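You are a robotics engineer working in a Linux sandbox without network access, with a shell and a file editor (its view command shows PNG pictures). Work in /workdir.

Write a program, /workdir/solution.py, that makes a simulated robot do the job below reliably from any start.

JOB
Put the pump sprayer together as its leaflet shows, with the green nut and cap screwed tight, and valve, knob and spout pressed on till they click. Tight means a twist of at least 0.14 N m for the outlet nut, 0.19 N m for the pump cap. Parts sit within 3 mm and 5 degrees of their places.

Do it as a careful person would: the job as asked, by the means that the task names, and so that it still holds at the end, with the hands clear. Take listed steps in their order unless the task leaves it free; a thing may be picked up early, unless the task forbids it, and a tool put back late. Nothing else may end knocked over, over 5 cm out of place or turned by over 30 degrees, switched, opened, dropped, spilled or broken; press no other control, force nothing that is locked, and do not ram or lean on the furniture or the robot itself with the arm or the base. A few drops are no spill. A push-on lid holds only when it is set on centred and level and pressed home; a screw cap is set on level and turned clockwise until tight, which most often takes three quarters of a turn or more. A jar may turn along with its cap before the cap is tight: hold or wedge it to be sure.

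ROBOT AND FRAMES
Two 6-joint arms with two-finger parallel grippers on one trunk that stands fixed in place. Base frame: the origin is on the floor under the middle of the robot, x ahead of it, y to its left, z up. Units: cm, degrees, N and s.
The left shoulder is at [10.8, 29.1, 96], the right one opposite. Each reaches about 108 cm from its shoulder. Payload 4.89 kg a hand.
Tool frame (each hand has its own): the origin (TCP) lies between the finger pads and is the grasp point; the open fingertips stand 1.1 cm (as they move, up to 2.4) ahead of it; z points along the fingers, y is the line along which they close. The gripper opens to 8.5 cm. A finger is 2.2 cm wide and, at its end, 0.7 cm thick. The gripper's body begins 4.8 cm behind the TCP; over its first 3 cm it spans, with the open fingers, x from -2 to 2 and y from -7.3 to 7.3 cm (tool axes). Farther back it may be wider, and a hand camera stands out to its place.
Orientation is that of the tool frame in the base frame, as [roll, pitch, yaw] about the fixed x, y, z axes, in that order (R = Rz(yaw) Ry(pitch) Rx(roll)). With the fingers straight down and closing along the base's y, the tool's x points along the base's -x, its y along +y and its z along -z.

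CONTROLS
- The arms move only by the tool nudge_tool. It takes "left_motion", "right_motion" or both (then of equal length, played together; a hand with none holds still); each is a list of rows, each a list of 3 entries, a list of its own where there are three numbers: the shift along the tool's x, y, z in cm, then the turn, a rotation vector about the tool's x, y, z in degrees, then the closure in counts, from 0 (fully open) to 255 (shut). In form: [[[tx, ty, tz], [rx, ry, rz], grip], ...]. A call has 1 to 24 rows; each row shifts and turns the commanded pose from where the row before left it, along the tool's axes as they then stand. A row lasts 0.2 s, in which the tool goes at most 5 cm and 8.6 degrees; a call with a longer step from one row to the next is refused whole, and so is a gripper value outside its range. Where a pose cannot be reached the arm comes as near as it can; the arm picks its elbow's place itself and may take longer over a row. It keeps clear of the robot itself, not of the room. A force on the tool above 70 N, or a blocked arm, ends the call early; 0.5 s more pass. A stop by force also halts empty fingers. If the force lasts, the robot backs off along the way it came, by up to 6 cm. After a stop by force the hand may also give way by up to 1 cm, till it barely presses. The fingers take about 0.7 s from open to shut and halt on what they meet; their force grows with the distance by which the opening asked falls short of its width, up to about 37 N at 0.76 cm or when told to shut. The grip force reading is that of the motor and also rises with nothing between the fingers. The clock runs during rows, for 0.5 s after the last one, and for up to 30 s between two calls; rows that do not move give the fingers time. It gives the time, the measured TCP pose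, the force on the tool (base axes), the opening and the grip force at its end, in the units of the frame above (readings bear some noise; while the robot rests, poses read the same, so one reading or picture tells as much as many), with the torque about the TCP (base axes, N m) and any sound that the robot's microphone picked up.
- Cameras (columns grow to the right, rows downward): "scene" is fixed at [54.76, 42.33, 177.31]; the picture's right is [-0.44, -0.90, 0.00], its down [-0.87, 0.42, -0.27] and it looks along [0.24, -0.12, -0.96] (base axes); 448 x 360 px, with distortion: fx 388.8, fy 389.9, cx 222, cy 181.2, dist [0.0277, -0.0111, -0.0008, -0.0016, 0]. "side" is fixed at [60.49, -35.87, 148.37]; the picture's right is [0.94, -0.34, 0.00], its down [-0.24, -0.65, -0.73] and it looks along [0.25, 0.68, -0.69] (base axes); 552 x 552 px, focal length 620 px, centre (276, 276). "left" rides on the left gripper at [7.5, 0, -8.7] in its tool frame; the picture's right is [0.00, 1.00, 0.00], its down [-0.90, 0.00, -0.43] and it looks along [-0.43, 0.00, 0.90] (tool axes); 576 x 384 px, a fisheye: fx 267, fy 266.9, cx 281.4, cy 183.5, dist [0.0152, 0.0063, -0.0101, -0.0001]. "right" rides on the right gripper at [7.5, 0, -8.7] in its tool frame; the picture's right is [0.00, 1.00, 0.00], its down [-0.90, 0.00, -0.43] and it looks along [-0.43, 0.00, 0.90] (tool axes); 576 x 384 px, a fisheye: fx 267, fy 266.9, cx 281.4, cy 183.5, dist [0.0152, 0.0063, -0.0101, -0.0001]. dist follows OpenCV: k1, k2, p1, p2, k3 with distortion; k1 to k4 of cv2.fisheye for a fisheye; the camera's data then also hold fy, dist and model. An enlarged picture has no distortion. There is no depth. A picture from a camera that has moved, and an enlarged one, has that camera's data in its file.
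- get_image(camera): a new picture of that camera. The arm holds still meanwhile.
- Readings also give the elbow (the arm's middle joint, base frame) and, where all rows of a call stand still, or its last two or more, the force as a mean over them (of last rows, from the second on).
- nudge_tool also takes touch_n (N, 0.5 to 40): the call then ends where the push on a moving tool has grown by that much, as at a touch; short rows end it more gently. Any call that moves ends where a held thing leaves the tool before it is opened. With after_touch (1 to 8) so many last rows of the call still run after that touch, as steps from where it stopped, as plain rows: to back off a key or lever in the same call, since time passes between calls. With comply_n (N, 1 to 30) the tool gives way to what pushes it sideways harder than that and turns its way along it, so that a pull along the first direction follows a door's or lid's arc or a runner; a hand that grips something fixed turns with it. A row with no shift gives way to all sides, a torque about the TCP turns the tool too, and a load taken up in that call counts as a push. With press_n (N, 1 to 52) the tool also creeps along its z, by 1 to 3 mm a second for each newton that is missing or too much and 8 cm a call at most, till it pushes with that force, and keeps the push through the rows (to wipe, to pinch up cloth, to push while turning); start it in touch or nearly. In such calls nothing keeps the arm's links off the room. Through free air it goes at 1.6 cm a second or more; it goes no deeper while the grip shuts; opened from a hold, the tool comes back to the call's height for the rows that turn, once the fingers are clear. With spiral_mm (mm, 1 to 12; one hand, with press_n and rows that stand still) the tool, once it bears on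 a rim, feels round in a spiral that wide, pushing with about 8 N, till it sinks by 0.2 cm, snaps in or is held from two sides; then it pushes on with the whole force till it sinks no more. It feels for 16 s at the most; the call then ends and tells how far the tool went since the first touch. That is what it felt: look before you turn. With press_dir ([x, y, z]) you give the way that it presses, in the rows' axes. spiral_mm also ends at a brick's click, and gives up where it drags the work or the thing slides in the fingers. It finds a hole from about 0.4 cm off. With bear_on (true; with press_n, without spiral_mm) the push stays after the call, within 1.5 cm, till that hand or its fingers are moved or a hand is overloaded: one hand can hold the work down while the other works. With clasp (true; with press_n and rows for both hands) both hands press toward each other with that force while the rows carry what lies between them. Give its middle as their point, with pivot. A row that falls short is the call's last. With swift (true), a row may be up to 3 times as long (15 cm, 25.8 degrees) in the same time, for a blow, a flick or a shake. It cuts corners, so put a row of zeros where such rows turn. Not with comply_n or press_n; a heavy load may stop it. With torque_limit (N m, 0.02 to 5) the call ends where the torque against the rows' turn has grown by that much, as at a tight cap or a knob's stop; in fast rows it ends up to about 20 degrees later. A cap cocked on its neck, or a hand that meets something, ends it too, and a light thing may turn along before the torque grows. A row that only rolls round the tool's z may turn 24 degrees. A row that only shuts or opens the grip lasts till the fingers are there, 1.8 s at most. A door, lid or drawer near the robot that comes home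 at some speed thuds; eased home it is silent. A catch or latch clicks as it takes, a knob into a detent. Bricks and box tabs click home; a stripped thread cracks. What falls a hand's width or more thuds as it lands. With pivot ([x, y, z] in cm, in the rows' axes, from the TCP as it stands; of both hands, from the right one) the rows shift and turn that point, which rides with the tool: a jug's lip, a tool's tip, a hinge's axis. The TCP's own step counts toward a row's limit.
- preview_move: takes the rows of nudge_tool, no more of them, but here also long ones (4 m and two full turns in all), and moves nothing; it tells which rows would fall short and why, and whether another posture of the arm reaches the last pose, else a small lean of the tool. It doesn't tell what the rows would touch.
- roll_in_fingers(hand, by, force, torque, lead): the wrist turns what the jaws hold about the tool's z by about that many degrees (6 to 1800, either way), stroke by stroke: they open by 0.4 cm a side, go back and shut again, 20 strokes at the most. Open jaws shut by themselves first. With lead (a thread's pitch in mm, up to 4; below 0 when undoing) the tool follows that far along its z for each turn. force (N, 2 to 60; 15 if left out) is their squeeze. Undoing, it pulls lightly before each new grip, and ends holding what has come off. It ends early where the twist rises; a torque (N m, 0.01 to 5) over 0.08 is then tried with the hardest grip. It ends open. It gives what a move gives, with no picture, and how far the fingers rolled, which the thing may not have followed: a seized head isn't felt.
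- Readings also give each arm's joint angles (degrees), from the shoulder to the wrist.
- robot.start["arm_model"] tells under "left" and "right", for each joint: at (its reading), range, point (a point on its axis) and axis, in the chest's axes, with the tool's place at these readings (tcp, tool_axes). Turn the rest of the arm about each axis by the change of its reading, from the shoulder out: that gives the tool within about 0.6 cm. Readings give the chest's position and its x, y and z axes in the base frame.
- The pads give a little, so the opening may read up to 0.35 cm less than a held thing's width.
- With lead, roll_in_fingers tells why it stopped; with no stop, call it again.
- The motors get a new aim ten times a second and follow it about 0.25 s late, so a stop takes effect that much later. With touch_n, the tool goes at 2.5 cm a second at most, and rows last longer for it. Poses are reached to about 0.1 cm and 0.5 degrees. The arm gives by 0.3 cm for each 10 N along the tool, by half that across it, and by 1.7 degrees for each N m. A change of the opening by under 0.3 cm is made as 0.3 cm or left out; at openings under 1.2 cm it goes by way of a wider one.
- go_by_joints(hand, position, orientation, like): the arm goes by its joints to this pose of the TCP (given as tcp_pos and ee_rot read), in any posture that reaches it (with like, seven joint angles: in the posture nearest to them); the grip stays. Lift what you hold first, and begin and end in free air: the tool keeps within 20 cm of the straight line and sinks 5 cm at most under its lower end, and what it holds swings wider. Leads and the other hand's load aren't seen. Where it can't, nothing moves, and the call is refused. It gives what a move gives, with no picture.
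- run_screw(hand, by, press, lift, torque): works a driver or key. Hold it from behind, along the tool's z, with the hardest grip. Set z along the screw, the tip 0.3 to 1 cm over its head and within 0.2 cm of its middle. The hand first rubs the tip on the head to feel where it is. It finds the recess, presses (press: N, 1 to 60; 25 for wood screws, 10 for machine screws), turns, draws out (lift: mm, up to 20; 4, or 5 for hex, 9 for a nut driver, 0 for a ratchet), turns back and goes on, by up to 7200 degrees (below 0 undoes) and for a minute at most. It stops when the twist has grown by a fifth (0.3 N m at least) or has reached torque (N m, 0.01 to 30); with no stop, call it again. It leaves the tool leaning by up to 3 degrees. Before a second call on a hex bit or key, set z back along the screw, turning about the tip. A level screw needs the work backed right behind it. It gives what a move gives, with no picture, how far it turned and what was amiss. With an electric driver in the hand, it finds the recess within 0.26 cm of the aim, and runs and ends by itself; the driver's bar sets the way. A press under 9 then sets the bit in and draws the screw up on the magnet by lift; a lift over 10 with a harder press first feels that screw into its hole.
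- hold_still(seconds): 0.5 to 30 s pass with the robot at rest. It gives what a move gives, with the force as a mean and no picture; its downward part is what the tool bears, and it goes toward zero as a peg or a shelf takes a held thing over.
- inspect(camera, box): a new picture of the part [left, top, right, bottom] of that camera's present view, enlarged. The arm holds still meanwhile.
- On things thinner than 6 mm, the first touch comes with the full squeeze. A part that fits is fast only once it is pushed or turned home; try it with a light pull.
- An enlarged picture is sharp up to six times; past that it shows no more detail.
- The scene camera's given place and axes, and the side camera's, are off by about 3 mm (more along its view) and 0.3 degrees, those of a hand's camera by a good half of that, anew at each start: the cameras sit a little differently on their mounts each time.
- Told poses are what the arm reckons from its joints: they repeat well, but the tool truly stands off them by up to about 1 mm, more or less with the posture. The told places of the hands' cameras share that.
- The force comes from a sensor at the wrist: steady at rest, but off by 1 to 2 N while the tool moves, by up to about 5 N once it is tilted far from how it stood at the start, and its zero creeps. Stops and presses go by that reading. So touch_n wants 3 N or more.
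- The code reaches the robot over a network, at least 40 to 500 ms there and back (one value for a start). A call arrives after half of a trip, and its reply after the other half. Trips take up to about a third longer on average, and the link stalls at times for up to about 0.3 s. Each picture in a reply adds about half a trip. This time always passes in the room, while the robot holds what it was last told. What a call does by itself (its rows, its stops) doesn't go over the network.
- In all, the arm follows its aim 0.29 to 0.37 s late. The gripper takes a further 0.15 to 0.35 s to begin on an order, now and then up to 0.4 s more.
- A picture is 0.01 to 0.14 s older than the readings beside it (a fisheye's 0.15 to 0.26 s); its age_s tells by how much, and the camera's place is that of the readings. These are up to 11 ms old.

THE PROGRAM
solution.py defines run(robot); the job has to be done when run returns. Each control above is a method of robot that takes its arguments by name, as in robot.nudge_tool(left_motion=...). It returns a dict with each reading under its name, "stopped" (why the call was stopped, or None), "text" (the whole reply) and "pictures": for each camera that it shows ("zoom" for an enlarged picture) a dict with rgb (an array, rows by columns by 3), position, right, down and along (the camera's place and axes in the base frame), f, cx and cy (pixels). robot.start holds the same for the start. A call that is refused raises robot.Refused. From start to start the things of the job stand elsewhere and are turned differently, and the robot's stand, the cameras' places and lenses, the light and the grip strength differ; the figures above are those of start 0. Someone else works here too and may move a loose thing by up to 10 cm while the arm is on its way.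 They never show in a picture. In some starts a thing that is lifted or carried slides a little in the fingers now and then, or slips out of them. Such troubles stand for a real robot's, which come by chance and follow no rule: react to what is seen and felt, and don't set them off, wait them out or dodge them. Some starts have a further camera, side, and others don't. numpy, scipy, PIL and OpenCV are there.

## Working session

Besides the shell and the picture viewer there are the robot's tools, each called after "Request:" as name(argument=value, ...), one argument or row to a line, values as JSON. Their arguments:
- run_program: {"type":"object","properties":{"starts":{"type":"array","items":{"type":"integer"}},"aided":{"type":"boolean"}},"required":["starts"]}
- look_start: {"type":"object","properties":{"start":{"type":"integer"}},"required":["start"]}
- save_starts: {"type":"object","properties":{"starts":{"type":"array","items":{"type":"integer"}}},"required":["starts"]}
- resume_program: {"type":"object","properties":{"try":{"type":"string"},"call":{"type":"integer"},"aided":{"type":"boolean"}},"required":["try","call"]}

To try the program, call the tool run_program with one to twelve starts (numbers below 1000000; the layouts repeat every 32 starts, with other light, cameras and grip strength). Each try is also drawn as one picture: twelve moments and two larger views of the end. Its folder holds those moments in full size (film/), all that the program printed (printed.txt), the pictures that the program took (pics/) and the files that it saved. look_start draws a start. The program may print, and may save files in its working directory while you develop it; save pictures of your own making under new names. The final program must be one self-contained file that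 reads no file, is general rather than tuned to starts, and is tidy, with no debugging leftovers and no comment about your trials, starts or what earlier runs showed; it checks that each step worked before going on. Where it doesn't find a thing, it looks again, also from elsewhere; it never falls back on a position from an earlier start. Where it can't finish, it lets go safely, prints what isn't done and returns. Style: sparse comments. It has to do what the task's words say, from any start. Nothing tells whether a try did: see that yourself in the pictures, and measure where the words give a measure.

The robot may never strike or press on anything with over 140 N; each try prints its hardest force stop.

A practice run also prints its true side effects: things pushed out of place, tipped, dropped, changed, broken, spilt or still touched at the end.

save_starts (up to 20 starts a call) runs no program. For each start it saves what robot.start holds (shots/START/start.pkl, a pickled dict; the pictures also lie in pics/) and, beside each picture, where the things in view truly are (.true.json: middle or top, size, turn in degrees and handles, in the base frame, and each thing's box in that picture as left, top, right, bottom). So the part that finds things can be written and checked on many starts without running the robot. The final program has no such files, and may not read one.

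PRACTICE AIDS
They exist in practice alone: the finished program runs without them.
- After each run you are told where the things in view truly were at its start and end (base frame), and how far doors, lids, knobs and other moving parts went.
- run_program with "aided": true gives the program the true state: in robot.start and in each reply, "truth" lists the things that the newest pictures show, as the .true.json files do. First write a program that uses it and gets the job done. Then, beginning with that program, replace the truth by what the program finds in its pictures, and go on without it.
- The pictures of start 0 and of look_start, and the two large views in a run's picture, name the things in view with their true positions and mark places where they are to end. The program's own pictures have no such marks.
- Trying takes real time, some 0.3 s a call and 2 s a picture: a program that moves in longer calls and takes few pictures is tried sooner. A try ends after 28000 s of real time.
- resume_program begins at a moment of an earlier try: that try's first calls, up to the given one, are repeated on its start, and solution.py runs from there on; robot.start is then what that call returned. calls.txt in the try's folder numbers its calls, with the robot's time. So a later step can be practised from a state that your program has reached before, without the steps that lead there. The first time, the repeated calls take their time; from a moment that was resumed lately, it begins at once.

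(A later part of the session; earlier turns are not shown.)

```bash
cd /workdir && cat src/07_hand.py
```

```text
# ---------------------------------------------------------------- handling

# The fingers aim at the point of the part's axis at that height and reach past it. The hand
# leans from the axis by one of the slants and is turned about it by one of the yaws. It may
# stand aside to pinch a wall, or be rolled to take the part by its ends.
AROUND = range(0, 360, 5)
Grip = namedtuple('Grip', 'width height reach slants yaws aside roll', defaults=[AROUND, 0, 0])
Plan = namedtuple('Plan', 'cost tool width')
NO_PLAN = Plan(np.inf, None, 0)
STAND_OFF, LEEWAY = 6.0, 1.0
CRAMPED = 20.0
FACES = {'tank': circle(6.3, 10.4), 'rest': circle(3.3, 0)}


@functools.lru_cache(None)
def spins(yaws):
    return np.array([turn(Z, yaw) for yaw in yaws])


def pinches(grip, slant, part):
    """The poses of the tool for a grip, as far as they point down and stay off the table."""
    tip = fingertip(grip.width)
    tools = (part @ spins(grip.yaws) @ shift(0, 0, grip.height) @ turn(Y, 180 + slant)
             @ turn(Z, grip.roll) @ shift(0, grip.aside, grip.reach - tip))
    tools = tools[workable(tools)]
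    ends = list(itertools.product((-1.1, 1.1), (-grip.width / 2 - 1.2, grip.width / 2 + 1.2), [tip]))
    too_low = np.maximum(TABLE_Z + 0.15 - apply_each(tools, np.array(ends))[..., 2].min(1), 0)
    tools[:, :3, 3] += tools[:, :3, 2] * (too_low / tools[:, 2, 2])[:, None]
    return tools[too_low < 1.2]


def workable(tools):
    return (tools[:, 2, 2] < -0.53) & (np.abs(tools[:, 2, 1]) < 0.3)


def awkward(tools):
    lean = angle(tools[:, :3, 2], -Z) / 45
    return (lean + lean ** 2) / 2 + 4 * np.abs(tools[:, 2, 1])


def end_on(slant):
    """A cost for a grip in which the hand's camera looks along the part's axis."""
    return ramp(abs((slant - 28 + 90) % 180 - 90), 30, 10)


class Hand:
    """The working arm with its camera: it plans its ways, looks, picks up and sets down."""

    def __init__(self, robot, arm, scene):
        self.arm, self.scene, self.camera = arm, scene, HandCamera(robot, arm)
        self.held, self.hold, self.width = None, HOME, 0.0
        self.misses = []

    @property
    def foot(self):
        return (self.arm.pose @ self.hold)[:3, 3]

    def room(self, tools, gap, skip=()):
        """For each pose of the tool, the clearance of fingers, hand and arm beyond their margins."""
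        fingers, palm = (apply_each(tools, points) for points in hand_points(round(gap, 1)))
        free = self.scene.clearance
        room = np.min([free(fingers, skip=(*skip, 'table')).min(1) - 0.1,
                       free(palm, skip=skip).min(1) - 0.5,
                       free(*self.arm.balls(tools), skip=skip).min(1) - 0.8], axis=0)
        return np.where(fingers[..., 2].min(1) > TABLE_Z + 0.06, room, -1.0)

    def cheapest(self, tools, gap, name, extra=0.0, rise=2.0, back=STAND_OFF, bound=np.inf):
        """The best of these poses to work at, coming along the fingers or from above, with its cost."""
        best = Plan(bound, None, gap)
        if not len(tools):
            return NO_PLAN
        stages = np.array([tools, tools @ shift(0, 0, -back), shift(0, 0, rise) @ tools])
        costs = self.arm.strain(stages).reshape(3, -1).mean(0) + self.effort(tools) + extra
        for batch in np.split(np.argsort(costs), range(12, len(tools), 40)):
            room = np.full(len(batch), 4.0)
            for stage in stages:
                able = (costs[batch] < best.cost) & (room > -0.3)
                if able.any():
                    room[able] = np.minimum(room[able], self.room(stage[batch[able]], gap, (name,)))
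            total = costs[batch] + 2 * ramp(room, 2, 0) ** 2 + CRAMPED * (room < 0) * (1 - room)
            total[room <= -0.3] = np.inf
            if total.min() < best.cost:
                best = Plan(total.min(), tools[batch[total.argmin()]], gap)
        return NO_PLAN if best.tool is None else best

    def effort(self, tools):
        """A small cost for being far from the present pose."""
        rolls = self.arm.posture(tools).roll - self.arm.posture(self.arm.aim).roll
        return (norm(tools[:, :3, 3] - self.arm.aim[:3, 3], axis=1) / 100 + np.abs(rolls) / 300
                + angle(tools[:, :3, 2], self.arm.aim[:3, 2]) / 200)

    def shortfall(self, path):
        """By how much a way lacks clearance; less is asked of it near its ends."""
        poses = np.array([self.arm.aim] + [pose for a, b in zip([self.arm.aim] + path, path)
                                           for pose in straight(a, b, 2.3)])
        if not np.isfinite(self.arm.strain(poses[1:])).all():
            return np.inf
        room = self.room(poses, self.arm.gap, (self.held,))
        if self.held:
            load = apply_each(poses @ self.hold, SHAPES[self.held].skin(1.0))
            room = np.minimum(room, self.scene.clearance(load, skip=(self.held,)).min(1))
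        tips = poses[:, :3, 3]
        asked = np.minimum(room[0] + 0.15 * norm(tips - tips[0], axis=1),
                           room[-1] + 0.15 * norm(tips - tips[-1], axis=1))
        return (np.minimum(asked - 0.05, 1.6) - room).max()

    def ways(self, goal):
        """Ways to a pose, the more careful ones first: over all things on the table, then lower."""
        arm, start = self.arm, self.arm.aim
        if distance(start, goal) < 7:
            yield arm.glide(start, goal)
        ends = np.vstack([Z * fingertip(0), apply(self.hold, SHAPES[self.held].corners) if self.held else Z])
        below = max(-(ends @ pose[2, :3]).min() for pose in (start, goal))
        low = max(start[2, 3], goal[2, 3])
        safe = max(low, self.scene.highest(skip=(self.held,)) + below + 2)
        detours = itertools.product(safe + np.array([0, 4, 9, 15]), (0, 7, 16, 28))
        for top, back in [*sorted(detours, key=sum), ((low + safe) / 2, 0), (low, 0), (low, 7)]:
            a, b = (shift((top - p[2, 3]) * Z + back * unit((arm.base - p[:3, 3]) * [1, 1, 0])) @ p
                    for p in (start, goal))
            yield straight(start, a) + arm.glide(a, b) + [b] + straight(b, goal)
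        yield arm.glide(start, goal)

    def travel(self, goal):
        least, best = np.inf, None
        for path in self.ways(goal):
            lack = self.shortfall(path)
            if lack < least:
                least, best = lack, path
            if lack <= 0:
                break
        if least > 1.0:
            raise Trouble('there is no clear way')
        self.check(self.arm.follow(best))

    def check(self, stopped=None):
        if stopped:
            self.arm.settle()
        name = self.held
        if name and (self.arm.gap < 0.3 or 'left the tool' in str(stopped)):
            self.held = None
            self.scene.lose(name, self.arm.pose[:3, 3])
            raise Trouble(f'the {name} left the fingers')
        if name and abs(self.arm.gap - self.width) > 0.4:
            self.width = self.arm.gap
            raise Trouble(f'the {name} slid in the fingers')
        if stopped:
            raise Trouble(f'the arm was stopped: {stopped}')

    def viewpoint(self, target, away, roll=None):
        """The best pose from which the camera sees a point that far ahead of the fingers."""
        leans = [turn(level(azimuth), lean) for lean in (0, 12, 25, 40, 55)
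                 for azimuth in range(0, 360, 30 if lean else 360)]
        tools = [shift(target) @ lean @ turn(Y, 180) @ shift(0, 0, -away) for lean in leans]
        tools = np.array([self.arm.rolled(tool, r) for tool in tools
                          for r in (range(-120, 121, 40) if roll is None else [roll])])
        hidden = self.scene.shape(skip=('table', self.held)).crossed(target + 3 * Z, (tools @ CAMERA)[:, :3, 3])
        extra = angle(tools[:, :3, 2], -Z) / 25 + 2 * hidden
        best = self.cheapest(tools, self.arm.gap, self.held, extra, 0, 0)
        if best.cost > CRAMPED:
            raise Trouble('there is no place to look from')
        return best.tool

    def view_of(self, *names):
        points = np.vstack([apply(self.scene.poses[name], FACES.get(name, SHAPES[name].corners))
                            for name in names])
        return self.camera.view(np.vstack([points + side for side in (X, -X, Y, -Y)]))

    def calibrate(self):
        """Looks at the tank from several sides, to learn how the camera sits on the hand."""
        scene, sightings = self.scene, []
        self.arm.set_gap(FULL_GAP)
        for roll, away in ((0, 16), (-95, 9), (0, 8), (95, 9)):
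            self.travel(self.viewpoint(apply(scene.poses['tank'], (0, 0, 11)), away, roll))
            if not sightings:
                view = self.camera.view(scene.poses['tank'][:3, 3] + circle(30, 0))
                view.things = scene.shape(skip=('table',))
                self.camera.white = self.camera.white * scene.white(view)
            view = self.camera.view(apply(scene.poses['tank'], circle(7.3, 10.4)))
            view.things = scene.around('tank')
            guesses = [scene.poses['tank'] @ turn(Z, yaw) for yaw in (-6, -3, 0, 3, 6)]
            fit = locate(view, SHAPES['tank'], guesses, 2.0, (1, 1, 0.5, 0.6, 0.6, 5))
            if fit.score < 0.5:
                raise Trouble('the tank is not where it was')
            sightings.append((view, fit.pose))
        tank, miss = self.camera.calibrate(sightings, scene.poses['tank'])
        if miss > 2.5:
            raise Trouble('the views of the tank disagree')
        scene.correct('tank', tank)

    def best_put(self, name, goals, hold, width, rise=2.0, bound=np.inf):
        """The best pose of the tool that brings a part, so held, to one of the goals."""
        if name != 'spout':
            goals = (goals[:, None] @ spins(AROUND[::1 + (len(goals) > 1)])).reshape(-1, 4, 4)
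        tools = goals @ inv(hold)
        tools = tools[workable(tools)]
        return self.cheapest(tools, width + LEEWAY, name, awkward(tools), rise, bound=bound)

    def best_pick(self, name, part, grip, slant, rise=2.0, bound=np.inf):
        if name != 'spout' and angle(part[:3, 2], Z) % 170 > 20:
            part = frame(part[:3, 3], part[:3, 2], Z)
        tools = pinches(grip, slant, part)
        extra = awkward(tools) + end_on(slant)
        for miss in self.misses:
            extra += 3 * (np.abs(tools - miss)[:, :3].max(1) < (0.35, 0.35, 0.35, 1.0)).all(1)
        return self.cheapest(tools, grip.width + LEEWAY, name, extra, rise, bound=bound)

    def plan(self, name, grips, goals, rise=2.0):
        """The best way to take a part by one of the grips, so that it can go to one of the goals."""
        part, best = self.scene.poses[name], NO_PLAN
        for rank, grip in enumerate(grips if len(goals) else ()):
            for slant in sorted({*grip.slants, *np.negative(grip.slants)}, key=abs):
                pick = self.best_pick(name, part, grip, slant, rise, best.cost - rank)
                if pick is not NO_PLAN:
                    cost = rank + pick.cost
                    cost += self.best_put(name, goals, inv(pick.tool) @ part, grip.width,
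                                          bound=best.cost - cost).cost
                    if cost < best.cost:
                        best = Plan(cost, pick.tool, grip.width)
        return best

    def take(self, name, plan, rise=2.0):
        arm = self.arm
        self.misses.append(plan.tool)
        arm.set_gap(plan.width + LEEWAY)
        self.check(arm.slide(plan.tool @ shift(0, 0, -3.5)))
        self.check(arm.slide(plan.tool, 0.5, touch_n=5))
        arm.set_gap(0)
        if abs(arm.gap - plan.width + 0.1) > 0.45:
            self.let_go(max(plan.width, arm.gap))
            raise Trouble(f'the {name} was missed')
        self.misses.pop()
        self.held, self.width = name, arm.gap
        self.scene.seats.pop(name, None)
        self.hold = inv(arm.pose) @ self.scene.poses[name]
        self.hold[1, 3] = (inv(plan.tool) @ self.scene.poses[name])[1, 3]
        self.check(arm.lift(rise))

    def let_go(self, width=None, back=STAND_OFF):
        arm = self.arm
        if self.held:
            self.scene.put(self.held, arm.pose @ self.hold)
        self.held = None
        arm.set_gap((width or self.width) + LEEWAY)
        self.check(arm.slide(arm.aim @ shift(0, 0, -back), 2.0))

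    def see_hold(self, view):
        """Measures how the part sits in the fingers; small slips are the likelier ones."""
        self.check()
        tool, shape, is_spout = self.arm.pose, SHAPES[self.held], self.held == 'spout'
        view.things = Shape()
        pads, wobble = (0, 0, fingertip(self.width) - 0.7), 4 if is_spout else 0.7
        best = NO_FIT
        for slips, spread, doubt in (((0,), 0.25, 0), (range(-30, 31, 3), 1.8, 0.15)):
            guesses = [tool @ turn(Y, slip, pads) @ self.hold @ turn(Z, yaw) for slip in slips
                       for yaw in ((0, -5, 5, -10, 10, -16, 16) if is_spout else (0,))]
            fit = locate(view, shape, guesses, spread, (0.3, 0.1, 0.15, wobble, 8, wobble), tool[:3, :3], False)
            if fit.score - doubt > best.score:
                best = fit
            if best.score > 0.7:
                break
        if best.score < (0.45 if is_spout else 0.35):
            raise Trouble(f'the {self.held} cannot be made out in the fingers')
        self.hold = inv(tool) @ best.pose
        self.scene.put(self.held, best.pose)

    def centre_over(self, point):
        """Shifts the hand till the foot of the held part is at that point."""
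        arm = self.arm
        for _ in range(3):
            miss = point - self.foot
            if norm(miss[:2]) < 0.07 and abs(miss[2]) < 0.2:
                break
            self.check(arm.slide(shift(miss) @ arm.aim, 1.5))
            arm.settle()

    def lower(self, depth):
        """Goes straight down by that much, or till it touches; gives the height of the part's foot."""
        self.arm.lift(-depth, 0.45, touch_n=4)
        self.check()
        return self.foot[2]
```

```bash
cd /workdir && cat src/08_job.py
```

```text
# ---------------------------------------------------------------- fetching

STEEP, SIDEWAYS, ANY = range(0, 51, 5), range(45, 136, 15), [*range(0, 60, 5), *range(60, 136, 15)]
MOUNTING_GRIPS = {
    'tube': [Grip(1.7, 11.3, 0.6, STEEP)],
    'nut': [Grip(2.46, 3.2, 0.7, (0,))],
    'valve': [Grip(2.5, 1.2, 0.7, (0,))],
    'ring': [Grip(0.9, 0.6, 0.27, (0,), aside=2.33)],
    'barrel': [Grip(4.08, 9.5, 0.7, STEEP)],
    'plunger': [Grip(1.2, 12.3, 0.8, STEEP)],
    'cap': [Grip(5.18, 2.6, 0.6, (0,))],
    'knob': [Grip(4.18, 2.15, 0.9, (0,))],
    'spout': [Grip(2.08, 2.6, 0.9, (0,), (0, 180))],
}
TURNING_GRIPS = {
    'tube': [Grip(1.7, 11.3, 0.6, SIDEWAYS)],
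    'nut': [Grip(2.9, 1.5, 1.0, ANY), Grip(3.96, 1.98, 0.9, (90,), roll=90)],
    'valve': [Grip(2.5, 1.2, 0.9, ANY), Grip(3.2, 1.6, 0.8, (90,), roll=90)],
    'ring': [Grip(0.9, 0.6, 0.4, (0, 10, 20), aside=2.33), Grip(0.8, 1.7, 1.1, (30, 45, 55), aside=2.4)],
    'barrel': [Grip(3.04, 6.0, 1.0, (55, *SIDEWAYS)), Grip(4.08, 9.5, 0.7, STEEP)],
    'plunger': [Grip(1.2, 7.0, 0.6, SIDEWAYS)],
    'cap': [Grip(5.18, 1.7, 0.9, ANY), Grip(3.1, 1.55, -0.5, (90,), roll=90)],
    'knob': [Grip(4.18, 2.15, 0.9, ANY), Grip(3.0, 1.5, 0.5, (90,), roll=90)],
    'spout': [Grip(2.08, 0.67, -0.54, (45,), (90, 270)), Grip(2.08, 1.9, 0.8, SIDEWAYS[1:-1], (90, 270)),
              Grip(4.0, 2.0, 0.7, (90,), roll=90)],
}
THINGS = ('tank', 'block', 'rest', 'cap', 'knob', 'ring', 'nut', 'valve', 'barrel', 'spout')
NOWHERE = np.zeros((0, 4, 4))
SURE = 0.52


class Bench:
    """Finds the things on the table, and fetches the parts."""

    def __init__(self, robot):
        self.robot, self.scene = robot, Scene()
        self.arms = [Arm(robot, side) for side in ('left', 'right')]
        self.overhead = Overhead(robot, self.arms)
        self.hand = None

    def survey(self):
        scene = self.scene
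        for swing in (0, 25, -15):
            for arm in self.arms:
                arm.follow(arm.glide(arm.aim, arm.tuck(swing)))
            picture = self.overhead.picture()
            if not scene.poses:
                if not scene.find_table(self.overhead.view(picture)):
                    continue
                self.overhead.white = scene.white(self.overhead.view(picture))
            view = self.overhead.view(picture)
            for name in THINGS:
                if name not in scene.poses:
                    fit = scene.search(view, name)
                    if fit.score > SURE:
                        scene.discover(name, fit.pose)
            if all(name in scene.poses for name in THINGS):
                break
        if 'tank' not in scene.poses:
            raise Trouble('the tank is not to be seen')
        arm = min(self.arms, key=lambda arm: norm(arm.base - scene.middle('tank')))
        self.hand = Hand(self.robot, arm, scene)

    def prepare(self):
        self.survey()
        for attempt in range(4):
            try:
                self.hand.calibrate()
                break
            except Trouble:
                if attempt == 3:
                    raise
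                self.find('tank')
        for name in THINGS:
            if name not in self.scene.poses:
                self.find(name)

    def look_around(self, last):
        """Views from here, from over a thing's last place, from above, and of each part of the table."""
        hand = self.hand
        spots = sorted(self.scene.table_points(19, 14), key=lambda spot: norm(spot - last))
        yield hand.camera.view(last + circle(14, 0))
        for spot in (last, None, *spots):
            try:
                if spot is None:
                    hand.travel(hand.arm.tuck())
                    yield self.overhead.view()
                else:
                    hand.travel(hand.viewpoint(spot, 20))
                    yield hand.camera.view(spot + circle(16, 0))
            except Trouble:
                continue

    def find(self, name):
        """Looks for a thing that isn't where it was, from one place after another."""
        scene = self.scene
        last = scene.middle(name) if name in scene.poses else scene.last_seen.get(name, scene.middle('table'))
        base = scene.seats.get(name, [None])[0]
        if name in PARTS and not base:
            scene.lose(name, last)
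        for view in self.look_around(last * [1, 1, 0] + TABLE_Z * Z):
            if base:
                fit = scene.search(view, base)
                if fit.score > SURE:
                    scene.put(base, fit.pose)
                    if self.sight(name, view):
                        return
            fit = scene.search(view, name, any_way=True)
            if fit.score > SURE:
                scene.discover(name, fit.pose)
                return
        raise Lost(f'the {name} is not to be found')

    def sight(self, name, view=None):
        """Measures a thing's pose from where the hand is; tells whether it was there."""
        scene = self.scene
        view = view or self.hand.view_of(name)
        is_seated = name in scene.seats and self.sight(scene.seats[name][0], view)
        view.things, pose, best = scene.around(name), scene.poses[name], NO_FIT
        is_round = name not in ('tank', 'block', 'spout') and abs(pose[2, 2]) > 0.99
        pivot = pose[:3, 3] if abs(pose[2, 2]) > 0.99 else scene.middle(name)
        loose = (0.05, 0.5, 0.5) if name in PARTS else (0.01, 0.01, 0.01)
        for yaws, spread, doubt in (((0, -5, 5), 0.15 if is_seated else 1.2, 0), (AROUND, 3.5, 0.05)):
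            guesses = [turn(Z, yaw, pivot) @ pose for yaw in ((0,) if is_round else yaws)]
            fit = locate(view, scene.whole(name), guesses, spread,
                         (spread, spread, *loose, 0.01 if is_round else 7))
            if fit.score - doubt > best.score:
                best = fit
            if best.score > 0.66 and near(best.pose, pose, 1.0, 6):
                break
        if best.score > SURE:
            scene.put(name, best.pose)
        return best.score > SURE

    def free_spots(self, name):
        scene = self.scene
        spots = scene.table_points(3, 9)
        free = scene.shape(skip=('table', name)).gap(spots + Z) - SHAPES[name].extent
        cost = (np.abs(norm((spots - self.hand.arm.base)[:, :2], axis=1) - 66) / 15
                + norm(spots - scene.middle(name), axis=1) / 40 + 4 * ramp(free, 9, 0) ** 2)
        chosen = []
        for i in np.argsort(cost):
            if free[i] > 2 and all(norm(spots[i] - spot) > 5 for spot in chosen):
                chosen.append(spots[i])
        return [spot * [1, 1, 0] + 0.3 * Z for spot in chosen[:6]]

    def places(self, name, lying):
        """Places where a part can stand, or lie, so that it is easy to take from there."""
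        if lying:
            rolls = LYING[name][1]
            poses = [resting(name, turn(Z, yaw) @ turn(Y, 90) @ turn(Z, roll))
                     for yaw in range(0, 360, 30) for roll in rolls]
            grip, slants = TURNING_GRIPS[name][0], (45, -45)
            if name in HOLES:
                grip = MOUNTING_GRIPS[name][0]
        elif name == 'spout':
            return self.scene.poses['rest'] @ shift(0, 0, 1.85) @ spins(AROUND[::2])
        else:
            poses, grip, slants = [resting(name, HOME)], MOUNTING_GRIPS[name][0], (0,)
        places = np.array([shift(spot) @ pose for spot in self.free_spots(name) for pose in poses])
        cost = np.array([min(self.hand.best_pick(name, place, grip, slant).cost for slant in slants)
                         for place in places])
        return places[cost < min(cost.min() + 0.6, CRAMPED)]

    def choose(self, name, goals):
        """A plan to take a part to its goals, or else a plan with places to set it down first."""
        hand, rise = self.hand, self.rise(name)
        options = [(hand.plan(name, MOUNTING_GRIPS[name], goals, rise), None)]
        for lying in [False] * (name not in HOLES) + [True] * (name in LYING):
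            if options[-1][0].cost > CRAMPED:
                places = self.places(name, lying)
                options.append((hand.plan(name, TURNING_GRIPS[name], places, rise), places))
        return min(options, key=lambda option: option[0].cost + 3 * (option[1] is not None))

    def rise(self, name):
        """How far a part has to be lifted to come free."""
        stands = angle(self.scene.poses[name][:3, 2], Z) < 20
        return 7.5 if stands and name in HOLES else 2.5

    def pick_up(self, name, goals):
        """Takes a part; gives the places where it has to be set down first, if any."""
        hand, scene = self.hand, self.scene
        for _ in range(6):
            if name not in scene.poses:
                self.find(name)
            plan, places = self.choose(name, goals)
            if plan is NO_PLAN:
                raise Crowded(f'the {name} cannot be reached')
            hand.arm.set_gap(plan.width + LEEWAY)
            hand.travel(plan.tool @ shift(0, 0, -STAND_OFF))
            before = scene.poses[name]
            if not self.sight(name):
                self.find(name)
                continue
            tool = scene.poses[name] @ inv(before) @ plan.tool
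            cost = hand.cheapest(tool[None], plan.width + LEEWAY, name, rise=self.rise(name)).cost
            if near(tool, plan.tool, 1.5, 10) and cost < plan.cost + 3:
                hand.take(name, plan._replace(tool=tool), self.rise(name))
                return places
        raise Trouble(f'the {name} cannot be made out')

    def hover(self, goals, height, base='table'):
        """Holds the part over the best of the goals, which are given in the frame of a thing."""
        hand, scene, name = self.hand, self.scene, self.hand.held
        for _ in range(5):
            tool = hand.best_put(name, scene.poses[base] @ goals, hand.hold, hand.width, height).tool
            if tool is None:
                raise Trouble(f'there is no room to put the {name} there')
            goal = inv(scene.poses[base]) @ tool @ hand.hold
            hand.travel(shift(0, 0, height) @ tool)
            scene.put(name, hand.arm.pose @ hand.hold)
            view = hand.view_of(name, base) if base in FACES else hand.view_of(name)
            hand.see_hold(view)
            if base in FACES and not self.sight(base, view):
                self.find(base)
                continue
            goal = scene.poses[base] @ goal
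            if near(goal @ inv(hand.hold), tool, 2.5, 5):
                hand.check(hand.arm.slide(shift(0, 0, height) @ goal @ inv(hand.hold)))
                return goal[:3, 3]
        raise Trouble(f'the {name} cannot be lined up')

    def insert(self, goals, mouth, base):
        """Lowers the held part past a mouth at that height over its goal, and tries around on a rim."""
        hand, scene = self.hand, self.scene
        top = scene.highest([base, *scene.riders(base)]) - apply(scene.poses[base], goals[0][:3, 3])[2]
        for attempt in range(8):
            goal = self.hover(goals, (mouth if attempt else top) + 1.5, base)
            aside = 0.17 * level(137 * attempt) * (attempt > 1)
            hand.centre_over(goal + aside + (mouth + 0.4) * Z)
            if hand.lower(mouth + 0.9) < goal[2] + min(0.6 * mouth, 0.4):
                return
            hand.check(hand.arm.lift(0.3))
            left = hand.foot[2] - goal[2]
            if left < mouth - 1:
                hand.centre_over(goal + left * Z)
                if hand.lower(left + 0.5) < goal[2] + 0.4:
                    return
            hand.check(hand.arm.lift(goal[2] + mouth + 1.5 - hand.foot[2]))
        raise Trouble(f'the {hand.held} does not go in')

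    def set_down(self, places):
        hand, scene, name = self.hand, self.scene, self.hand.held
        if name == 'spout' and places[0][2, 2] > 0.9:
            self.insert(inv(scene.poses['rest']) @ places, 0.55, 'rest')
            hand.let_go()
            yaw = heading((inv(scene.poses['rest']) @ scene.poses[name])[:3, 0])
            scene.seat(name, 'rest', standing(0, 0, yaw, 1.0))
        else:
            self.hover(inv(scene.poses['table']) @ places, 2.0)
            hand.lower(2.8)
            hand.let_go()

    def fetch(self, name, goals):
        for _ in range(7):
            try:
                places = self.pick_up(name, goals)
            except Crowded:
                self.make_room(name, goals)
                continue
            if places is None:
                return
            self.set_down(places)
        raise Trouble(f'the {name} cannot be taken the right way')

    def make_room(self, name, goals):
        """Moves a loose part that is in the way of taking another."""
        scene = self.scene
        skin = apply(scene.poses[name], SHAPES[name].skin(1.0))
        loose = [part for part in PARTS if part != name and part in scene.poses and part not in scene.seats]
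        loose.sort(key=lambda part: SHAPES[part].gap(apply(inv(scene.poses[part]), skin)).min())
        for part in loose[:3]:
            pose = scene.poses.pop(part)
            helps = self.choose(name, goals)[0] is not NO_PLAN
            scene.poses[part] = pose
            if helps and self.choose(part, NOWHERE)[0] is not NO_PLAN:
                break
        else:
            raise Lost(f'there is no room to take the {name}')
        self.set_down(self.pick_up(part, NOWHERE))

    def free_hand(self):
        """Sets down whatever is held, as well as that can be done, and lifts the hand."""
        hand, arm, name = self.hand, self.hand.arm, self.hand.held
        for lying in (False, True, None) if name else ():
            try:
                self.scene.put(name, arm.pose @ hand.hold)
                if lying is None:
                    self.lay_aside()
                elif name in LYING if lying else name not in HOLES:
                    self.set_down(self.places(name, lying))
            except Trouble:
                pass
            if not hand.held:
                return
        arm.ease()
        arm.set_gap(max(arm.gap, hand.width) + LEEWAY)
        hand.held = None
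        arm.slide(arm.aim @ shift(0, 0, -STAND_OFF), 2.0)

    def lay_aside(self):
        """Lowers the held part, however it is held, till it meets a free spot of the table."""
        hand, name = self.hand, self.hand.held
        spot = self.free_spots(name)[0] + (TABLE_Z + 17) * Z
        hand.travel(pose_of(spot, hand.arm.aim[:3, :3]))
        hand.lower(17)
        hand.let_go()
        self.scene.lose(name, spot)
```

```bash
cd /workdir && cat src/09_steps.py dev/hooks.py dev/e0.py dev/lib.py dev/sum.py tmp/ed.py
```

```text
# ---------------------------------------------------------------- the steps

# Heights over the tank's foot of a part's foot: where it meets what takes it, where the
# hand lets it go, and where it ends.
Place = namedtuple('Place', 'axis mouth loose home')
PLACES = {
    'tube': Place(OUTLET, 12.0, 1.9, 1.2),
    'nut': Place(OUTLET, 13.0, 11.35, 10.72),
    'valve': Place(VALVE_BOSS, 12.0, 10.95, 10.8),
    'ring': Place(HOME, 13.0, 12.85, 10.4),
    'barrel': Place(HOME, 13.0, 4.8, 3.95),
    'plunger': Place(HOME, 13.9, 5.2, 4.8),
    'cap': Place(HOME, 18.5, 12.05, 11.25),
    'knob': Place(HOME, 18.5, 17.2, 17.1),
    'spout': Place(OUTLET @ turn(Z, 180), 14.7, 13.5, 13.4),
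}
# The twists at which a part is snug and tight. To run it down, and to tighten it: the height
# of the fingertips on it, and the push that keeps the tank from turning along.
Thread = namedtuple('Thread', 'pitch snug tight grasps pushes')
THREADS = {'nut': Thread(0.32, 0.11, 0.14, (2.5, 2.5), (22, 28)),
           'cap': Thread(0.35, 0.125, 0.19, (2.5, 1.75), (12, 16))}
# the opening of the fingertips that press on a part's top; they spare the spout's button
PRESS_GAPS = {'valve': 0.0, 'knob': 0.0, 'spout': 1.3}


def on_tank(name, height):
    return PLACES[name].axis @ shift(0, 0, height)


class Job(Bench):
    """Mounts one part after another."""

    def mount(self, name):
        for attempt in range(7):
            try:
                if name not in self.scene.riders('tank'):
                    self.bring(name)
                if name in THREADS:
                    self.screw(name)
                if name in PRESS_GAPS and not self.hand.arm.clicked:
                    self.push_home(name)
                return self.verify(name)
            except Trouble as trouble:
                if attempt == 6:
                    raise
                print(f'{name}: {trouble}; trying again')
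                self.free_hand()

    def bring(self, name):
        """Sets a part in its place, and presses it on if it is one that clicks."""
        hand, arm, place = self.hand, self.hand.arm, PLACES[name]
        goals = on_tank(name, place.loose)[None]
        self.fetch(name, self.scene.poses['tank'] @ goals)
        arm.clicked = False
        self.insert(goals, place.mouth - place.loose, 'tank')
        if name == 'spout':
            self.aim_nozzle()
        for force in (14, 21, 27):
            if name in PRESS_GAPS and not arm.clicked:
                arm.press(force)
        arm.ease()
        hand.let_go()
        self.scene.seat(name, 'tank', on_tank(name, place.loose if name in THREADS else place.home))

    def aim_nozzle(self):
        hand, scene = self.hand, self.scene
        for _ in range(3):
            scene.put('spout', hand.arm.pose @ hand.hold)
            view = hand.view_of('spout', 'tank')
            hand.see_hold(view)
            if not self.sight('tank', view):
                return
            error = rotation_between(scene.poses['spout'], scene.poses['tank'] @ PLACES['spout'].axis)[2]
            if abs(error) < 1.2:
                return
            hand.check(hand.arm.slide(turn(Z, error, hand.foot) @ hand.arm.aim))

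    def stroke(self, name, tips, gap, opening):
        """The start and length of the longest free turn about a part, fingertips at that height."""
        hand = self.hand
        point = (self.scene.poses['tank'] @ on_tank(name, tips + fingertip(gap)))[:3, 3]
        tools = np.array([hand.arm.rolled(frame(point, -Z, X), roll) for roll in range(-150, 151, 5)])
        shut, opened = (hand.room(tools, width, (name,)) > 0 for width in (gap, opening))
        effort = hand.effort(tools)
        strokes = [(j - i - effort[i], i, j) for i, j in itertools.combinations(np.flatnonzero(opened), 2)
                   if shut[i:j].all()]
        if not strokes:
            raise Trouble(f'there is no room for the fingers at the {name}')
        _, i, j = max(strokes)
        return tools[i], 5 * (j - i)

    def come_over(self, name, tips, gap, opening):
        """Brings the hand 2 cm over the start of a stroke; gives that start and the length."""
        hand, scene = self.hand, self.scene
        hand.arm.set_gap(opening)
        for _ in range(5):
            tank = scene.poses['tank']
            tool, span = self.stroke(name, tips, gap, opening)
            hand.travel(shift(0, 0, 2) @ tool)
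            if not self.sight('tank'):
                self.find('tank')
            elif near(scene.poses['tank'], tank, 0.8, 8):
                tool = scene.poses['tank'] @ inv(tank) @ tool
                hand.check(hand.arm.slide(shift(0, 0, 2) @ tool))
                return tool, span
        raise Trouble('the tank cannot be made out')

    def screw(self, name):
        """Runs a part down its thread stroke by stroke, and tightens it."""
        hand, arm, thread = self.hand, self.hand.arm, THREADS[name]
        width, is_snug, more = MOUNTING_GRIPS[name][0].width, False, 0
        for _ in range(20):
            foot = self.scene.seats[name][1][2, 3]
            tool, span = self.come_over(name, foot + thread.grasps[is_snug], width, width + 0.7)
            hand.check(arm.slide(tool, 0.45, touch_n=5))
            zero = arm.read('torque')[2]
            arm.set_gap(0)
            if abs(arm.gap - width + 0.1) > 0.5:
                hand.let_go(width)
                self.verify(name, foot)
                continue
            if is_snug:
                went, torque = self.tighten(thread, min(span, 40), zero, thread.pushes[1] + more)
            else:
                went, torque = self.run_down(thread, span, zero)
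            arm.ease()
            arm.set_gap(width + 0.7)
            hand.check(arm.lift(2))
            foot = max(PLACES[name].home, foot - thread.pitch * went / 360)
            self.scene.seat(name, 'tank', on_tank(name, foot))
            if torque > (1.15 if more else 1.35) * thread.tight:
                return
            if is_snug and torque > thread.snug:
                more = min(more + 4, 16)
            is_snug = torque >= thread.snug
        raise Trouble(f'the {name} does not get tight')

    def run_down(self, thread, span, zero):
        arm, went = self.hand.arm, 0
        arm.press(thread.pushes[0])
        while went < span - 4:
            limit = max(0.03, thread.snug - arm.read('torque')[2] + zero)
            step, stopped = arm.wind(min(33, span - went), thread.pushes[0], torque_limit=limit)
            went += step
            if stopped or arm.read('torque')[2] - zero > thread.snug - 0.02:
                return went, thread.snug
        return went, 0.0

    def tighten(self, thread, span, zero, push):
        """Turns by small steps till the twist is ample or rises no more; gives turn and twist."""
        arm, torques = self.hand.arm, [0.0, 0.0]
        arm.press(push)
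        while 5 * (len(torques) - 1) <= span and torques[-1] < thread.tight + 0.1:
            arm.wind(5, push)
            torques.append(arm.read('torque')[2] - zero)
            if thread.snug < max(torques) < max(torques[:-2]) + 0.015:
                break
        return 5 * (len(torques) - 2), max(torques)

    def push_home(self, name):
        """Presses on a part's top with the fingertips till it clicks."""
        arm, gap = self.hand.arm, PRESS_GAPS[name]
        top = PLACES[name].loose + SHAPES[name].corners[:, 2].max()
        self.come_over(name, top + 0.3, gap, gap)
        arm.lift(-3.2, 0.45, touch_n=4)
        for force in (25, 35, 45):
            if not arm.clicked:
                arm.press(force)
        arm.ease()
        self.hand.check(arm.lift(STAND_OFF))
        if not arm.clicked:
            self.verify(name)
            raise Trouble(f'the {name} does not click')

    def verify(self, name, height=None):
        """Makes sure that a part is seen in its place; one that isn't counts as lost."""
        hand, scene = self.hand, self.scene
        seat = on_tank(name, height or PLACES[name].home)
        scene.seat(name, 'tank', seat)
        for roll in (None, 0, -100, 100):
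            if roll is not None:
                hand.travel(hand.viewpoint(scene.middle(name) * [1, 1, 0] + (TABLE_Z + 15) * Z, 11, roll))
            view = hand.view_of('tank', name)
            if not self.sight('tank', view):
                self.find('tank')
                continue
            view.things = scene.around(name)
            fit = max((refine([view], SHAPES[name], scene.poses[name] @ turn(Z, yaw), (0.04, 0.04, 0.3, 1, 1, 5))
                       for yaw in ((0, -6, 6) if name == 'spout' else (0,))), key=lambda fit: fit.score)
            if fit.score > 0.3 and near(fit.pose, scene.poses[name], 0.3, 5):
                return
        scene.lose(name, scene.middle('tank'))
        raise Trouble(f'the {name} is not seen in its place')

    def stand_clear(self):
        if self.hand:
            self.free_hand()
            self.hand.travel(self.hand.arm.tuck())


def run(robot):
    job, left = Job(robot), list(PARTS)
    try:
        job.prepare()
        while left:
            job.mount(left[0])
            print(f'The {left.pop(0)} is in place.')
    except (Trouble, Lost, robot.Refused) as trouble:
        print(f'Not mounted: {", ".join(left)}. The reason: {trouble}.')
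    try:
        job.stand_clear()
    except (Trouble, Lost, robot.Refused) as trouble:
        print(f'The hand may not be clear: {trouble}.')

# ======== dev hooks
import pickle, base64, os, traceback
np.set_printoptions(precision=2,suppress=True,linewidth=170)
_print=print
LOGF=[None]; SAID=[]
def wr(*a):
    if LOGF[0] is None: LOGF[0]=open('log.txt','w')
    _print(*a,file=LOGF[0],flush=True)
def log(*a): wr('#%d t%.0f'%(PX.n,PX.t),*a)
def print(*a,**k):
    log('PRINT',*a)
    if 'is in place' not in str(a[0]) and (len(SAID)<10 or 'Not mounted' in str(a[0])): SAID.append(1); _print('#%d'%PX.n,*a,**k)
class Proxy:
    def __init__(s,rb,n=0): s.rb=rb; s.n=n; s.start=rb.start; s.Refused=rb.Refused; s.truth={}; s.t=0; s.note(rb.start)
    def note(s,r):
        for t in r.get('truth',[]) or []:
            k=t['name'].split()[-1]; o=s.truth.get(k)
            s.truth[k]=dict(t,n=s.n)
    def __getattr__(s,k):
        f=getattr(s.rb,k)
        def g(**kw):
            r=f(**kw); s.n+=1; s.t=r.get('t',s.t); s.note(r)
            extra=[l for l in r.get('text','').split('\n') if l.split(':')[0] not in r and not l.startswith(('left_','right_','chest'))] if k not in('inspect','get_image') else []
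            if r.get('stopped') or extra or r.get('heard'): wr('   #%d t%.0f %s: %s %s %s'%(s.n,s.t,k,(r.get('stopped') or '').split('; the commanded')[0].replace('the force on the tool changed by as much as was asked','touch').replace('stopped in ',''),r.get('heard') or '',' '.join(extra)[:260]))
            return r
        return g
PX=None; SHOT=[0]; JOB=[None]
def tr(name):
    t=PX.truth.get(name)
    return '' if not t else 'truth@%d %s tilt %s yaw %s'%(t['n'],t['centre'],t.get('tilt'),t.get('yaw'))
def draw(view, items, scale=1):
    im=np.clip(view.rgb[...,::-1],0,255).astype(np.uint8).copy()
    for shape,pose in items:
        if pose is None: continue
        for p in outline(view,shape,pose,160).pixels:
            cv2.circle(im,(int(p[0]*16),int(p[1]*16)),9,(255,0,255),-1,cv2.LINE_AA,4)
    return im
def flat(s): return dict(s.__dict__,members=[(flat(m),a) for m,a in s.members])
def shape_name(shape): return next((k for k,v in SHAPES.items() if v is shape or shape.members and v is shape.members[0][0]),'work')
def dump(view,shape,f,g,args,kind='fit',axes=np.eye(3)):
    name=shape_name(shape)
    SHOT[0]+=1; tag='v%04d_%02d_%s'%(PX.n,SHOT[0]%100,name)
    cv2.imwrite(tag+'.jpg',draw(view,[(shape,f.pose)]),[cv2.IMWRITE_JPEG_QUALITY,80])
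    pickle.dump((dict(view.__dict__,cache={},rgb=cv2.imencode('.jpg',np.clip(view.rgb,0,255).astype(np.uint8),[cv2.IMWRITE_JPEG_QUALITY,97])[1],robot=flat(view.robot),things=flat(view.things)),name,flat(shape),*args,f.pose),open(tag+'.pkl','wb'))
    if f.pose is not None: log('  '+kind,tag,'%.2f'%f.score,'d',(apply(f.pose,shape.middle)-apply(g,shape.middle))@axes,'r',(g[:3,:3]@rotation_between(g,f.pose)@axes).round(1))
    else: log('  '+kind,tag,'none')
_locate,_refine=locate,refine
QUIET=[0]; DEPTH=[0]
def locate(view,shape,guesses,spread,slack,axes=np.eye(3),keep_height=True):
    DEPTH[0]+=1
    try: f=_locate(view,shape,guesses,spread,slack,axes,keep_height)
    finally: DEPTH[0]-=1
    if view.size[0]<700 and not QUIET[0]:
        dump(view,shape,f,guesses[len(guesses)//2] if len(guesses)>10 else guesses[0],(guesses,spread,slack,axes,keep_height),'fit',axes)
    return f
def refine(views,shape,guess,slack,*a,**k):
    f=_refine(views,shape,guess,slack,*a,**k)
    if not DEPTH[0]: dump(views[0],shape,f,guess,([guess],0,slack,np.eye(3),True),'VERIFY')
    return f
def save_state(tag,job):
    h=job.hand
    st=dict(n=PX.n,scene=dict(job.scene.__dict__),white=job.overhead.white,side=h.arm.side,cam=(h.camera.white,h.camera.mount),tag=tag,
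            held=(h.held,h.hold,h.width),arms=[(a.aim,a.closure,a.first_heading,a.clicked) for a in job.arms],
            start={k:v for k,v in PX.start.items() if k in('arm_model','chest position')},
            lens={k:(p['f'],p['cx'],p['cy'],p['rgb'].shape) for k,p in PX.start['pictures'].items()})
    pickle.dump(st,open('state_%s.pkl'%tag,'wb')); log('saved',tag)
def load_state(robot,blob,cls):
    global PX
    st=pickle.loads(base64.b64decode(blob))
    PX=Proxy(robot,st['n']); s=dict(robot.start); s.update(st['start'])
    if 'left_tcp_pos' not in s: s.update(robot.hold_still(seconds=0.5)); PX.n+=1
    s['pictures']={k:dict(f=f,cx=cx,cy=cy,rgb=np.zeros(sh,np.uint8)) for k,(f,cx,cy,sh) in st['lens'].items()}
    PX.start=s; job=cls(PX)
    for a,v in zip(job.arms,st['arms']): a.aim,a.closure,a.first_heading,a.clicked=v
    job.scene.__dict__.update(st['scene'])
    job.overhead.white=st['white']
    job.hand=h=Hand(PX,job.arms[st['side']=='right'],job.scene); h.camera.white,h.camera.mount=st['cam']; h.held,h.hold,h.width=st['held']
    job.tag=st['tag']
    return job

def wrapm(cls,name,after=None,before=None):
    f=getattr(cls,name)
    def g(s,*a,**k):
        if before: before(s,*a,**k)
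        t=time.process_time(); r=f(s,*a,**k)
        if after: after(s,r,time.process_time()-t,*a,**k)
        return r
    setattr(cls,name,g)
def in_tank(sc,p): return apply(inv(sc.poses['tank']),p)
wrapm(Bench,'choose',lambda s,r,t,name,goals: log('plan',name,round(r[0].cost,2),*(() if r[0] is NO_PLAN else ('mount' if r[1] is None else 'up' if r[1][0][2,2]>.9 else 'lie','tilt',round(angle(r[0].tool[:3,2],-Z)),'roll',round(s.hand.arm.posture(r[0].tool).roll[0]))),'cpu %.1f'%t))
wrapm(Hand,'take',lambda s,r,t,name,plan,rise=2: log('took',name,s.arm.gap,plan.width,s.arm.read('grip_force'),s.arm.read('force')),lambda s,name,*a: log('take',name,s.scene.middle(name),'tilt %.0f'%angle(s.scene.poses[name][:3,2],Z),tr(name)))
wrapm(Bench,'find',lambda s,r,t,name: log('found',s.scene.middle(name),s.scene.poses[name][:3,2],tr(name),'cpu %.1f'%t),lambda s,name: print('FIND',name))
wrapm(Bench,'make_room',None,lambda s,name,*a: print('MAKE ROOM',name))
wrapm(Hand,'lower',lambda s,r,t,d: log('lowered to',in_tank(s.scene,s.foot),s.arm.read('force')),lambda s,d: log('lower from',in_tank(s.scene,s.foot),tr(s.held)))
wrapm(Arm,'press',lambda s,r,t,f: log('press',f,s.read('force'),'tips %.2f'%(s.pose[2,3]-72-fingertip(s.gap))))
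wrapm(Arm,'wind',lambda s,r,t,d,f,**k: log('wind %.0f'%r[0],'F',s.read('force').round(),'T %.2f'%s.read('torque')[2],'tips %.2f'%(s.pose[2,3]-72-fingertip(s.gap)),'gap',s.gap))
wrapm(Job,'tighten',lambda s,r,t,*a: print('tighten',a[1],a[3],'%.2f'%a[2],'-> %d %.2f'%r))
wrapm(Job,'mount',lambda s,r,t,name: (log('done',name,'cpu %.0f'%t,tr(name),tr('tank')),save_state(name,s)))
wrapm(Bench,'survey',lambda s,r,t: log('survey cpu %.0f'%t,{k:(s.scene.middle(k)[:2]-PX.truth[k]['centre'][:2]).round(1).tolist() if k in s.scene.poses and k in PX.truth else k in s.scene.poses for k in THINGS}))
wrapm(Bench,'prepare',lambda s,r,t: (log('mount',s.hand.camera.mount),save_state('cal',s)))
wrapm(Bench,'free_hand',None,lambda s: log('free_hand',s.hand.held))
_search=Scene.search
def search(s,view,name,*a,**k):
    QUIET[0]+=1; t=time.process_time()
    try: f=_search(s,view,name,*a,**k)
    finally: QUIET[0]-=1
    if JOB[0] and JOB[0].hand: dump(view,s.whole(name),f,f.pose if f.pose is not None else HOME,(dict(s.__dict__),0,0,0,0),'SEARCH %.1fs'%(time.process_time()-t))
    return f
Scene.search=search
_T=Trouble.__init__
NT=[0]
def _init(s,*a):
    _T(s,*a); NT[0]+=1
    if NT[0]>14 or PX.t>1700: print('Not mounted: DEV LIMIT'); raise SystemExit
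    log('TROUBLE',*a,'<',' '.join(f.name for f in traceback.extract_stack()[-9:-1] if f.name!='g'))
Trouble.__init__=_init
_run=run; _Job=Job
def begin(robot):
    global PX
    if 'BLOB' in globals(): j=load_state(robot,BLOB,_Job)
    else: PX=Proxy(robot); j=_Job(PX); j.tag=None
    JOB[0]=j
    return j
def run(robot):
    global Job
    j=begin(robot)
    if j.tag:
        j.prepare=lambda: None
        done=PARTS[:PARTS.index(j.tag)+1] if j.tag in PARTS else ()
        m=j.mount; j.mount=lambda name: None if name in done else m(name)
    Job=lambda robot: j
    try: _run(PX)
    except SystemExit: pass
    _print('real cpu %.0f'%time.process_time())
def photo(j,tag):
    h,sc=j.hand,j.scene
    v=h.camera.view(apply(sc.poses['tank'],np.vstack([circle(6.5,10),circle(3,19)])))
    cv2.imwrite('p_%s.jpg'%tag,draw(v,[])); return v
import glob,sys,pickle,json,os
sys.path[:0]=['/workdir','/workdir/dev']
for f in sorted(glob.glob('/workdir/src/*.py'))+['/workdir/dev/dbg.py']: exec(compile(open(f).read(),f,'exec'))
from mont import mont
from util import load
np.set_printoptions(precision=2,suppress=True,linewidth=160)
def offline(path):
    st=pickle.load(open(path,'rb'))
    class RB: pass
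    rb=RB(); rb.start=dict(st['start'],pictures={k:dict(f=f,cx=cx,cy=cy,rgb=np.zeros(sh,np.uint8)) for k,(f,cx,cy,sh) in st['lens'].items()})
    for s,(aim,c,*_) in zip(('left','right'),st['arms']):
        rb.start.update({s+'_tcp_pos':aim[:3,3],s+'_ee_rot':Rotation.from_matrix(aim[:3,:3]).as_euler('xyz',degrees=True),s+'_finger_gap':8.5*(1-c/255)})
    j=Job(rb); j.scene.__dict__.update(st['scene'])
    for a,v in zip(j.arms,st['arms']): a.first_heading=v[2]
    j.hand=h=Hand(rb,j.arms[st['side']=='right'],j.scene); h.held,h.hold,h.width=st['held']
    return j,h,j.scene
def unflat(d):
    s=Shape(); s.__dict__.update(d); s.members=[(unflat(m),a) for m,a in d['members']]; return s
def shot(path):
    d,name,shape,*args,pose=pickle.load(open(path,'rb'))
    v=View.__new__(View); v.__dict__.update(d); v.rgb=cv2.imdecode(d['rgb'],1).astype(np.float32); v.robot,v.things=unflat(d['robot']),unflat(d['things'])
    return v,name,unflat(shape),args,pose
def draw(view, items):
    im=np.clip(view.rgb[...,::-1],0,255).astype(np.uint8).copy()
    for shape,pose in items:
        if pose is None: continue
        for p in outline(view,shape,pose,160).pixels:
            cv2.circle(im,(int(p[0]*16),int(p[1]*16)),9,(255,0,255),-1,cv2.LINE_AA,4)
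    return im
# usage: sum.py 031  -> judge each try from its log's last truth
import sys,glob,re,os
for d in sorted(glob.glob('/workdir/runs/%s_start*'%sys.argv[1]),key=lambda d:int(d.split('start')[1])):
    L=open(d+'/log.txt').read().split('\n')
    ev=[re.sub(r' <.*','',l.split(' ',2)[2])[:60].replace('TROUBLE ','').replace('PRINT ','')+'@'+l.split()[0][1:] for l in L if re.search('TROUBLE|FIND|MAKE ROOM|Not mounted',l)]
    print(d.split('/')[-1],L[-2].split()[:2],'done',sum('PRINT The' in l and 'in place' in l for l in L),[l.split('-> ')[1] for l in L if 'tighten' in l],'|',' ; '.join(ev)[:600])
def sub(f,a,b,n=1):
    f='/workdir/'+f; s=open(f).read(); assert s.count(a)>=1,(f,a); open(f,'w').write(s.replace(a,b) if n==0 else s.replace(a,b,n))
def between(f,a,b,new):
    f='/workdir/'+f; s=open(f).read(); i=s.index(a); j=s.index(b,i+1) if b else len(s); open(f,'w').write(s[:i]+new+s[j:])
```

```bash
cd /workdir && python3 dev/sum.py 031; ls runs/031_start0 | head -20; nproc; free -g | head -2
```

```text
031_start0 ['#375', 't600'] done 6 ['15 0.26', '15 0.16'] | 
031_start1 ['#512', 't754'] done 9 ['30 0.28', '25 0.29'] | the spout cannot be lined up@435
031_start2 ['#520', 't816'] done 9 ['15 0.32', '25 0.28'] | the cap was missed@281 ; FIND cap@288
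031_start3 ['#469', 't733'] done 9 ['5 0.24', '20 0.28'] | the spout cannot be lined up@427
031_start5 ['#278', 't515'] done 3 ['25 0.24'] | the ring is not seen in its place@232 ; FIND ring@235 ; Not mounted: ring, barrel, plunger, cap, knob, spout. @278
031_start6 ['#506', 't809'] done 9 ['10 0.27', '20 0.28'] | FIND nut@50 ; the arm was stopped: stopped in row 8 (left hand): t@430 ; the spout cannot be lined up@470
031_start7 ['#523', 't838'] done 9 ['5 0.26', '15 0.30'] | FIND nut@66 ; the ring cannot be made out in the fingers@228 ; the ring cannot be made out in the fingers@231 ; FIND ring@236
031_start10 ['#50', 't87'] done 1 [] | the nut cannot be reached@50 ; MAKE ROOM nut@50 ; Not mounted: nut, valve, ring, barrel, plunger, cap, k@50
031_start11 ['#372', 't542'] done 2 ['30 0.23'] | there is no room to put the valve there@164 ; there is no room to put the valve there@164 ; FIND valve@175 ; FIND valve@180 ; FIND valve@185 ; FIND valve@190 ; FIND valve@195 ; FIND valve@200 ; the valve cannot be made out@202 ; FIND valve@209 ; FIND valve@214 ; FIND valve@219 ; FIND valve@224 ; FIND valve@229 ; FIND valve@234 ; the valve cannot be made out@236 ; FIND valve@243 ; FIND valve@248 ; FIND valve@253 ; FIND valve@258 ; FIND valve@263 ; FIND valve@268 ; the valve cannot be made out@270 ; FIND valve@277 ; FIND valve@282 ; FIND valve@287 ; FIND valve@292 ; FIND valve@297 ; FIND valve@3
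031_start12 ['#316', 't528'] done 3 ['25 0.24'] | FIND valve@156 ; the arm was stopped: stopped in row 7 (left hand): t@221 ; the ring cannot be reached@228 ; MAKE ROOM ring@228 ; the arm was stopped: stopped in row 7 (left hand): t@236 ; the arm was stopped: stopped in row 7 (left hand): t@251 ; the arm was stopped: stopped in row 7 (left hand): t@265 ; the arm was stopped: stopped in row 7 (left hand): t@275 ; the arm was stopped: stopped in row 8 (left hand): t@285 ; the ring cannot be reached@292 ; MAKE ROOM ring@292 ; FIND spout@296 ; FIND spout@305 ; the arm was stopped: stopped in row 7 (left hand): t@316 ; Not mounted: ring, barrel, p
031_start13 ['#494', 't789'] done 9 ['15 0.33', '20 0.29'] | the ring was missed@199 ; FIND ring@206 ; the spout cannot be lined up@445
031_start15 ['#395', 't579'] done 3 ['10 0.25'] | FIND spout@47 ; the ring does not go in@313 ; the ring is not seen in its place@350 ; FIND ring@353 ; Not mounted: ring, barrel, plunger, cap, knob, spout. @395
calls.txt
film
film.png
log.txt
pics
printed.txt
solution.py
state_barrel.pkl
state_cal.pkl
state_nut.pkl
state_plunger.pkl
state_ring.pkl
state_tube.pkl
state_valve.pkl
v0016_01_tank.jpg
v0016_01_tank.pkl
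v0019_02_tank.jpg
v0019_02_tank.pkl
v0022_03_tank.jpg
v0022_03_tank.pkl
2
               total        used        free      shared  buff/cache   available
Mem:               3           0           3           0           0           3
```

```bash
cd /workdir && grep -n "" runs/031_start0/log.txt | sed -n '/^[0-9]*:#34[0-9] /,$p' | cut -c1-170 | tail -60; tail -5 runs/031_start0/printed.txt
```

```text
190:#343 t552   fit v0343_56_tank 0.71 d [-0.02 -0.04 -0.  ] r [ 0.  -0.  -0.3]
191:#347 t560 press 12 [-2.3  0.4 11.2] tips 13.96
192:#348 t561 wind 33 F [-0.  2. 11.] T 0.02 tips 13.92 gap 5.11
193:#349 t563 wind 33 F [-0.  2. 12.] T 0.03 tips 13.88 gap 5.11
194:#350 t564 wind 33 F [-0.  2. 11.] T 0.01 tips 13.85 gap 5.11
195:#351 t566 wind 16 F [-0.  2. 12.] T 0.02 tips 13.84 gap 5.11
196:#357 t574   fit v0357_57_tank 0.68 d [-0.02  0.01 -0.  ] r [ 0.  -0.  -0.5]
197:#361 t582 press 12 [-2.1  0.1 11.6] tips 13.84
198:   #362 t583 nudge_tool: row 4 (left hand): the torque grew by the amount asked  
199:#362 t583 wind 31 F [1. 0. 0.] T -0.04 tips 13.80 gap 5.04
200:#368 t590   fit v0368_58_tank 0.66 d [-0.02 -0.14 -0.  ] r [0.  0.  1.7]
201:#372 t598 press 16 [-3.   0.3 15.1] tips 13.10
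202:#373 t599 wind 4 F [-2.  1. 16.] T 0.17 tips 13.06 gap 5.17
203:#374 t600 wind 5 F [-1.  1. 15.] T 0.17 tips 13.00 gap 5.17
204:#375 t600 wind 5 F [ 2.  1. 13.] T 0.05 tips 12.84 gap 5.08
205:#375 t600 PRINT tighten 30 16 0.01 -> 15 0.16
    ~~~~~~~~~~^^^^^^
  File "solution.py", line 1741, in screw
    tool, span = self.come_over(name, foot + thread.grasps[is_snug], width, width + 0.7)
                                             ~~~~~~~~~~~~~^^^^^^^^^
TypeError: tuple indices must be integers or slices, not numpy.bool
```

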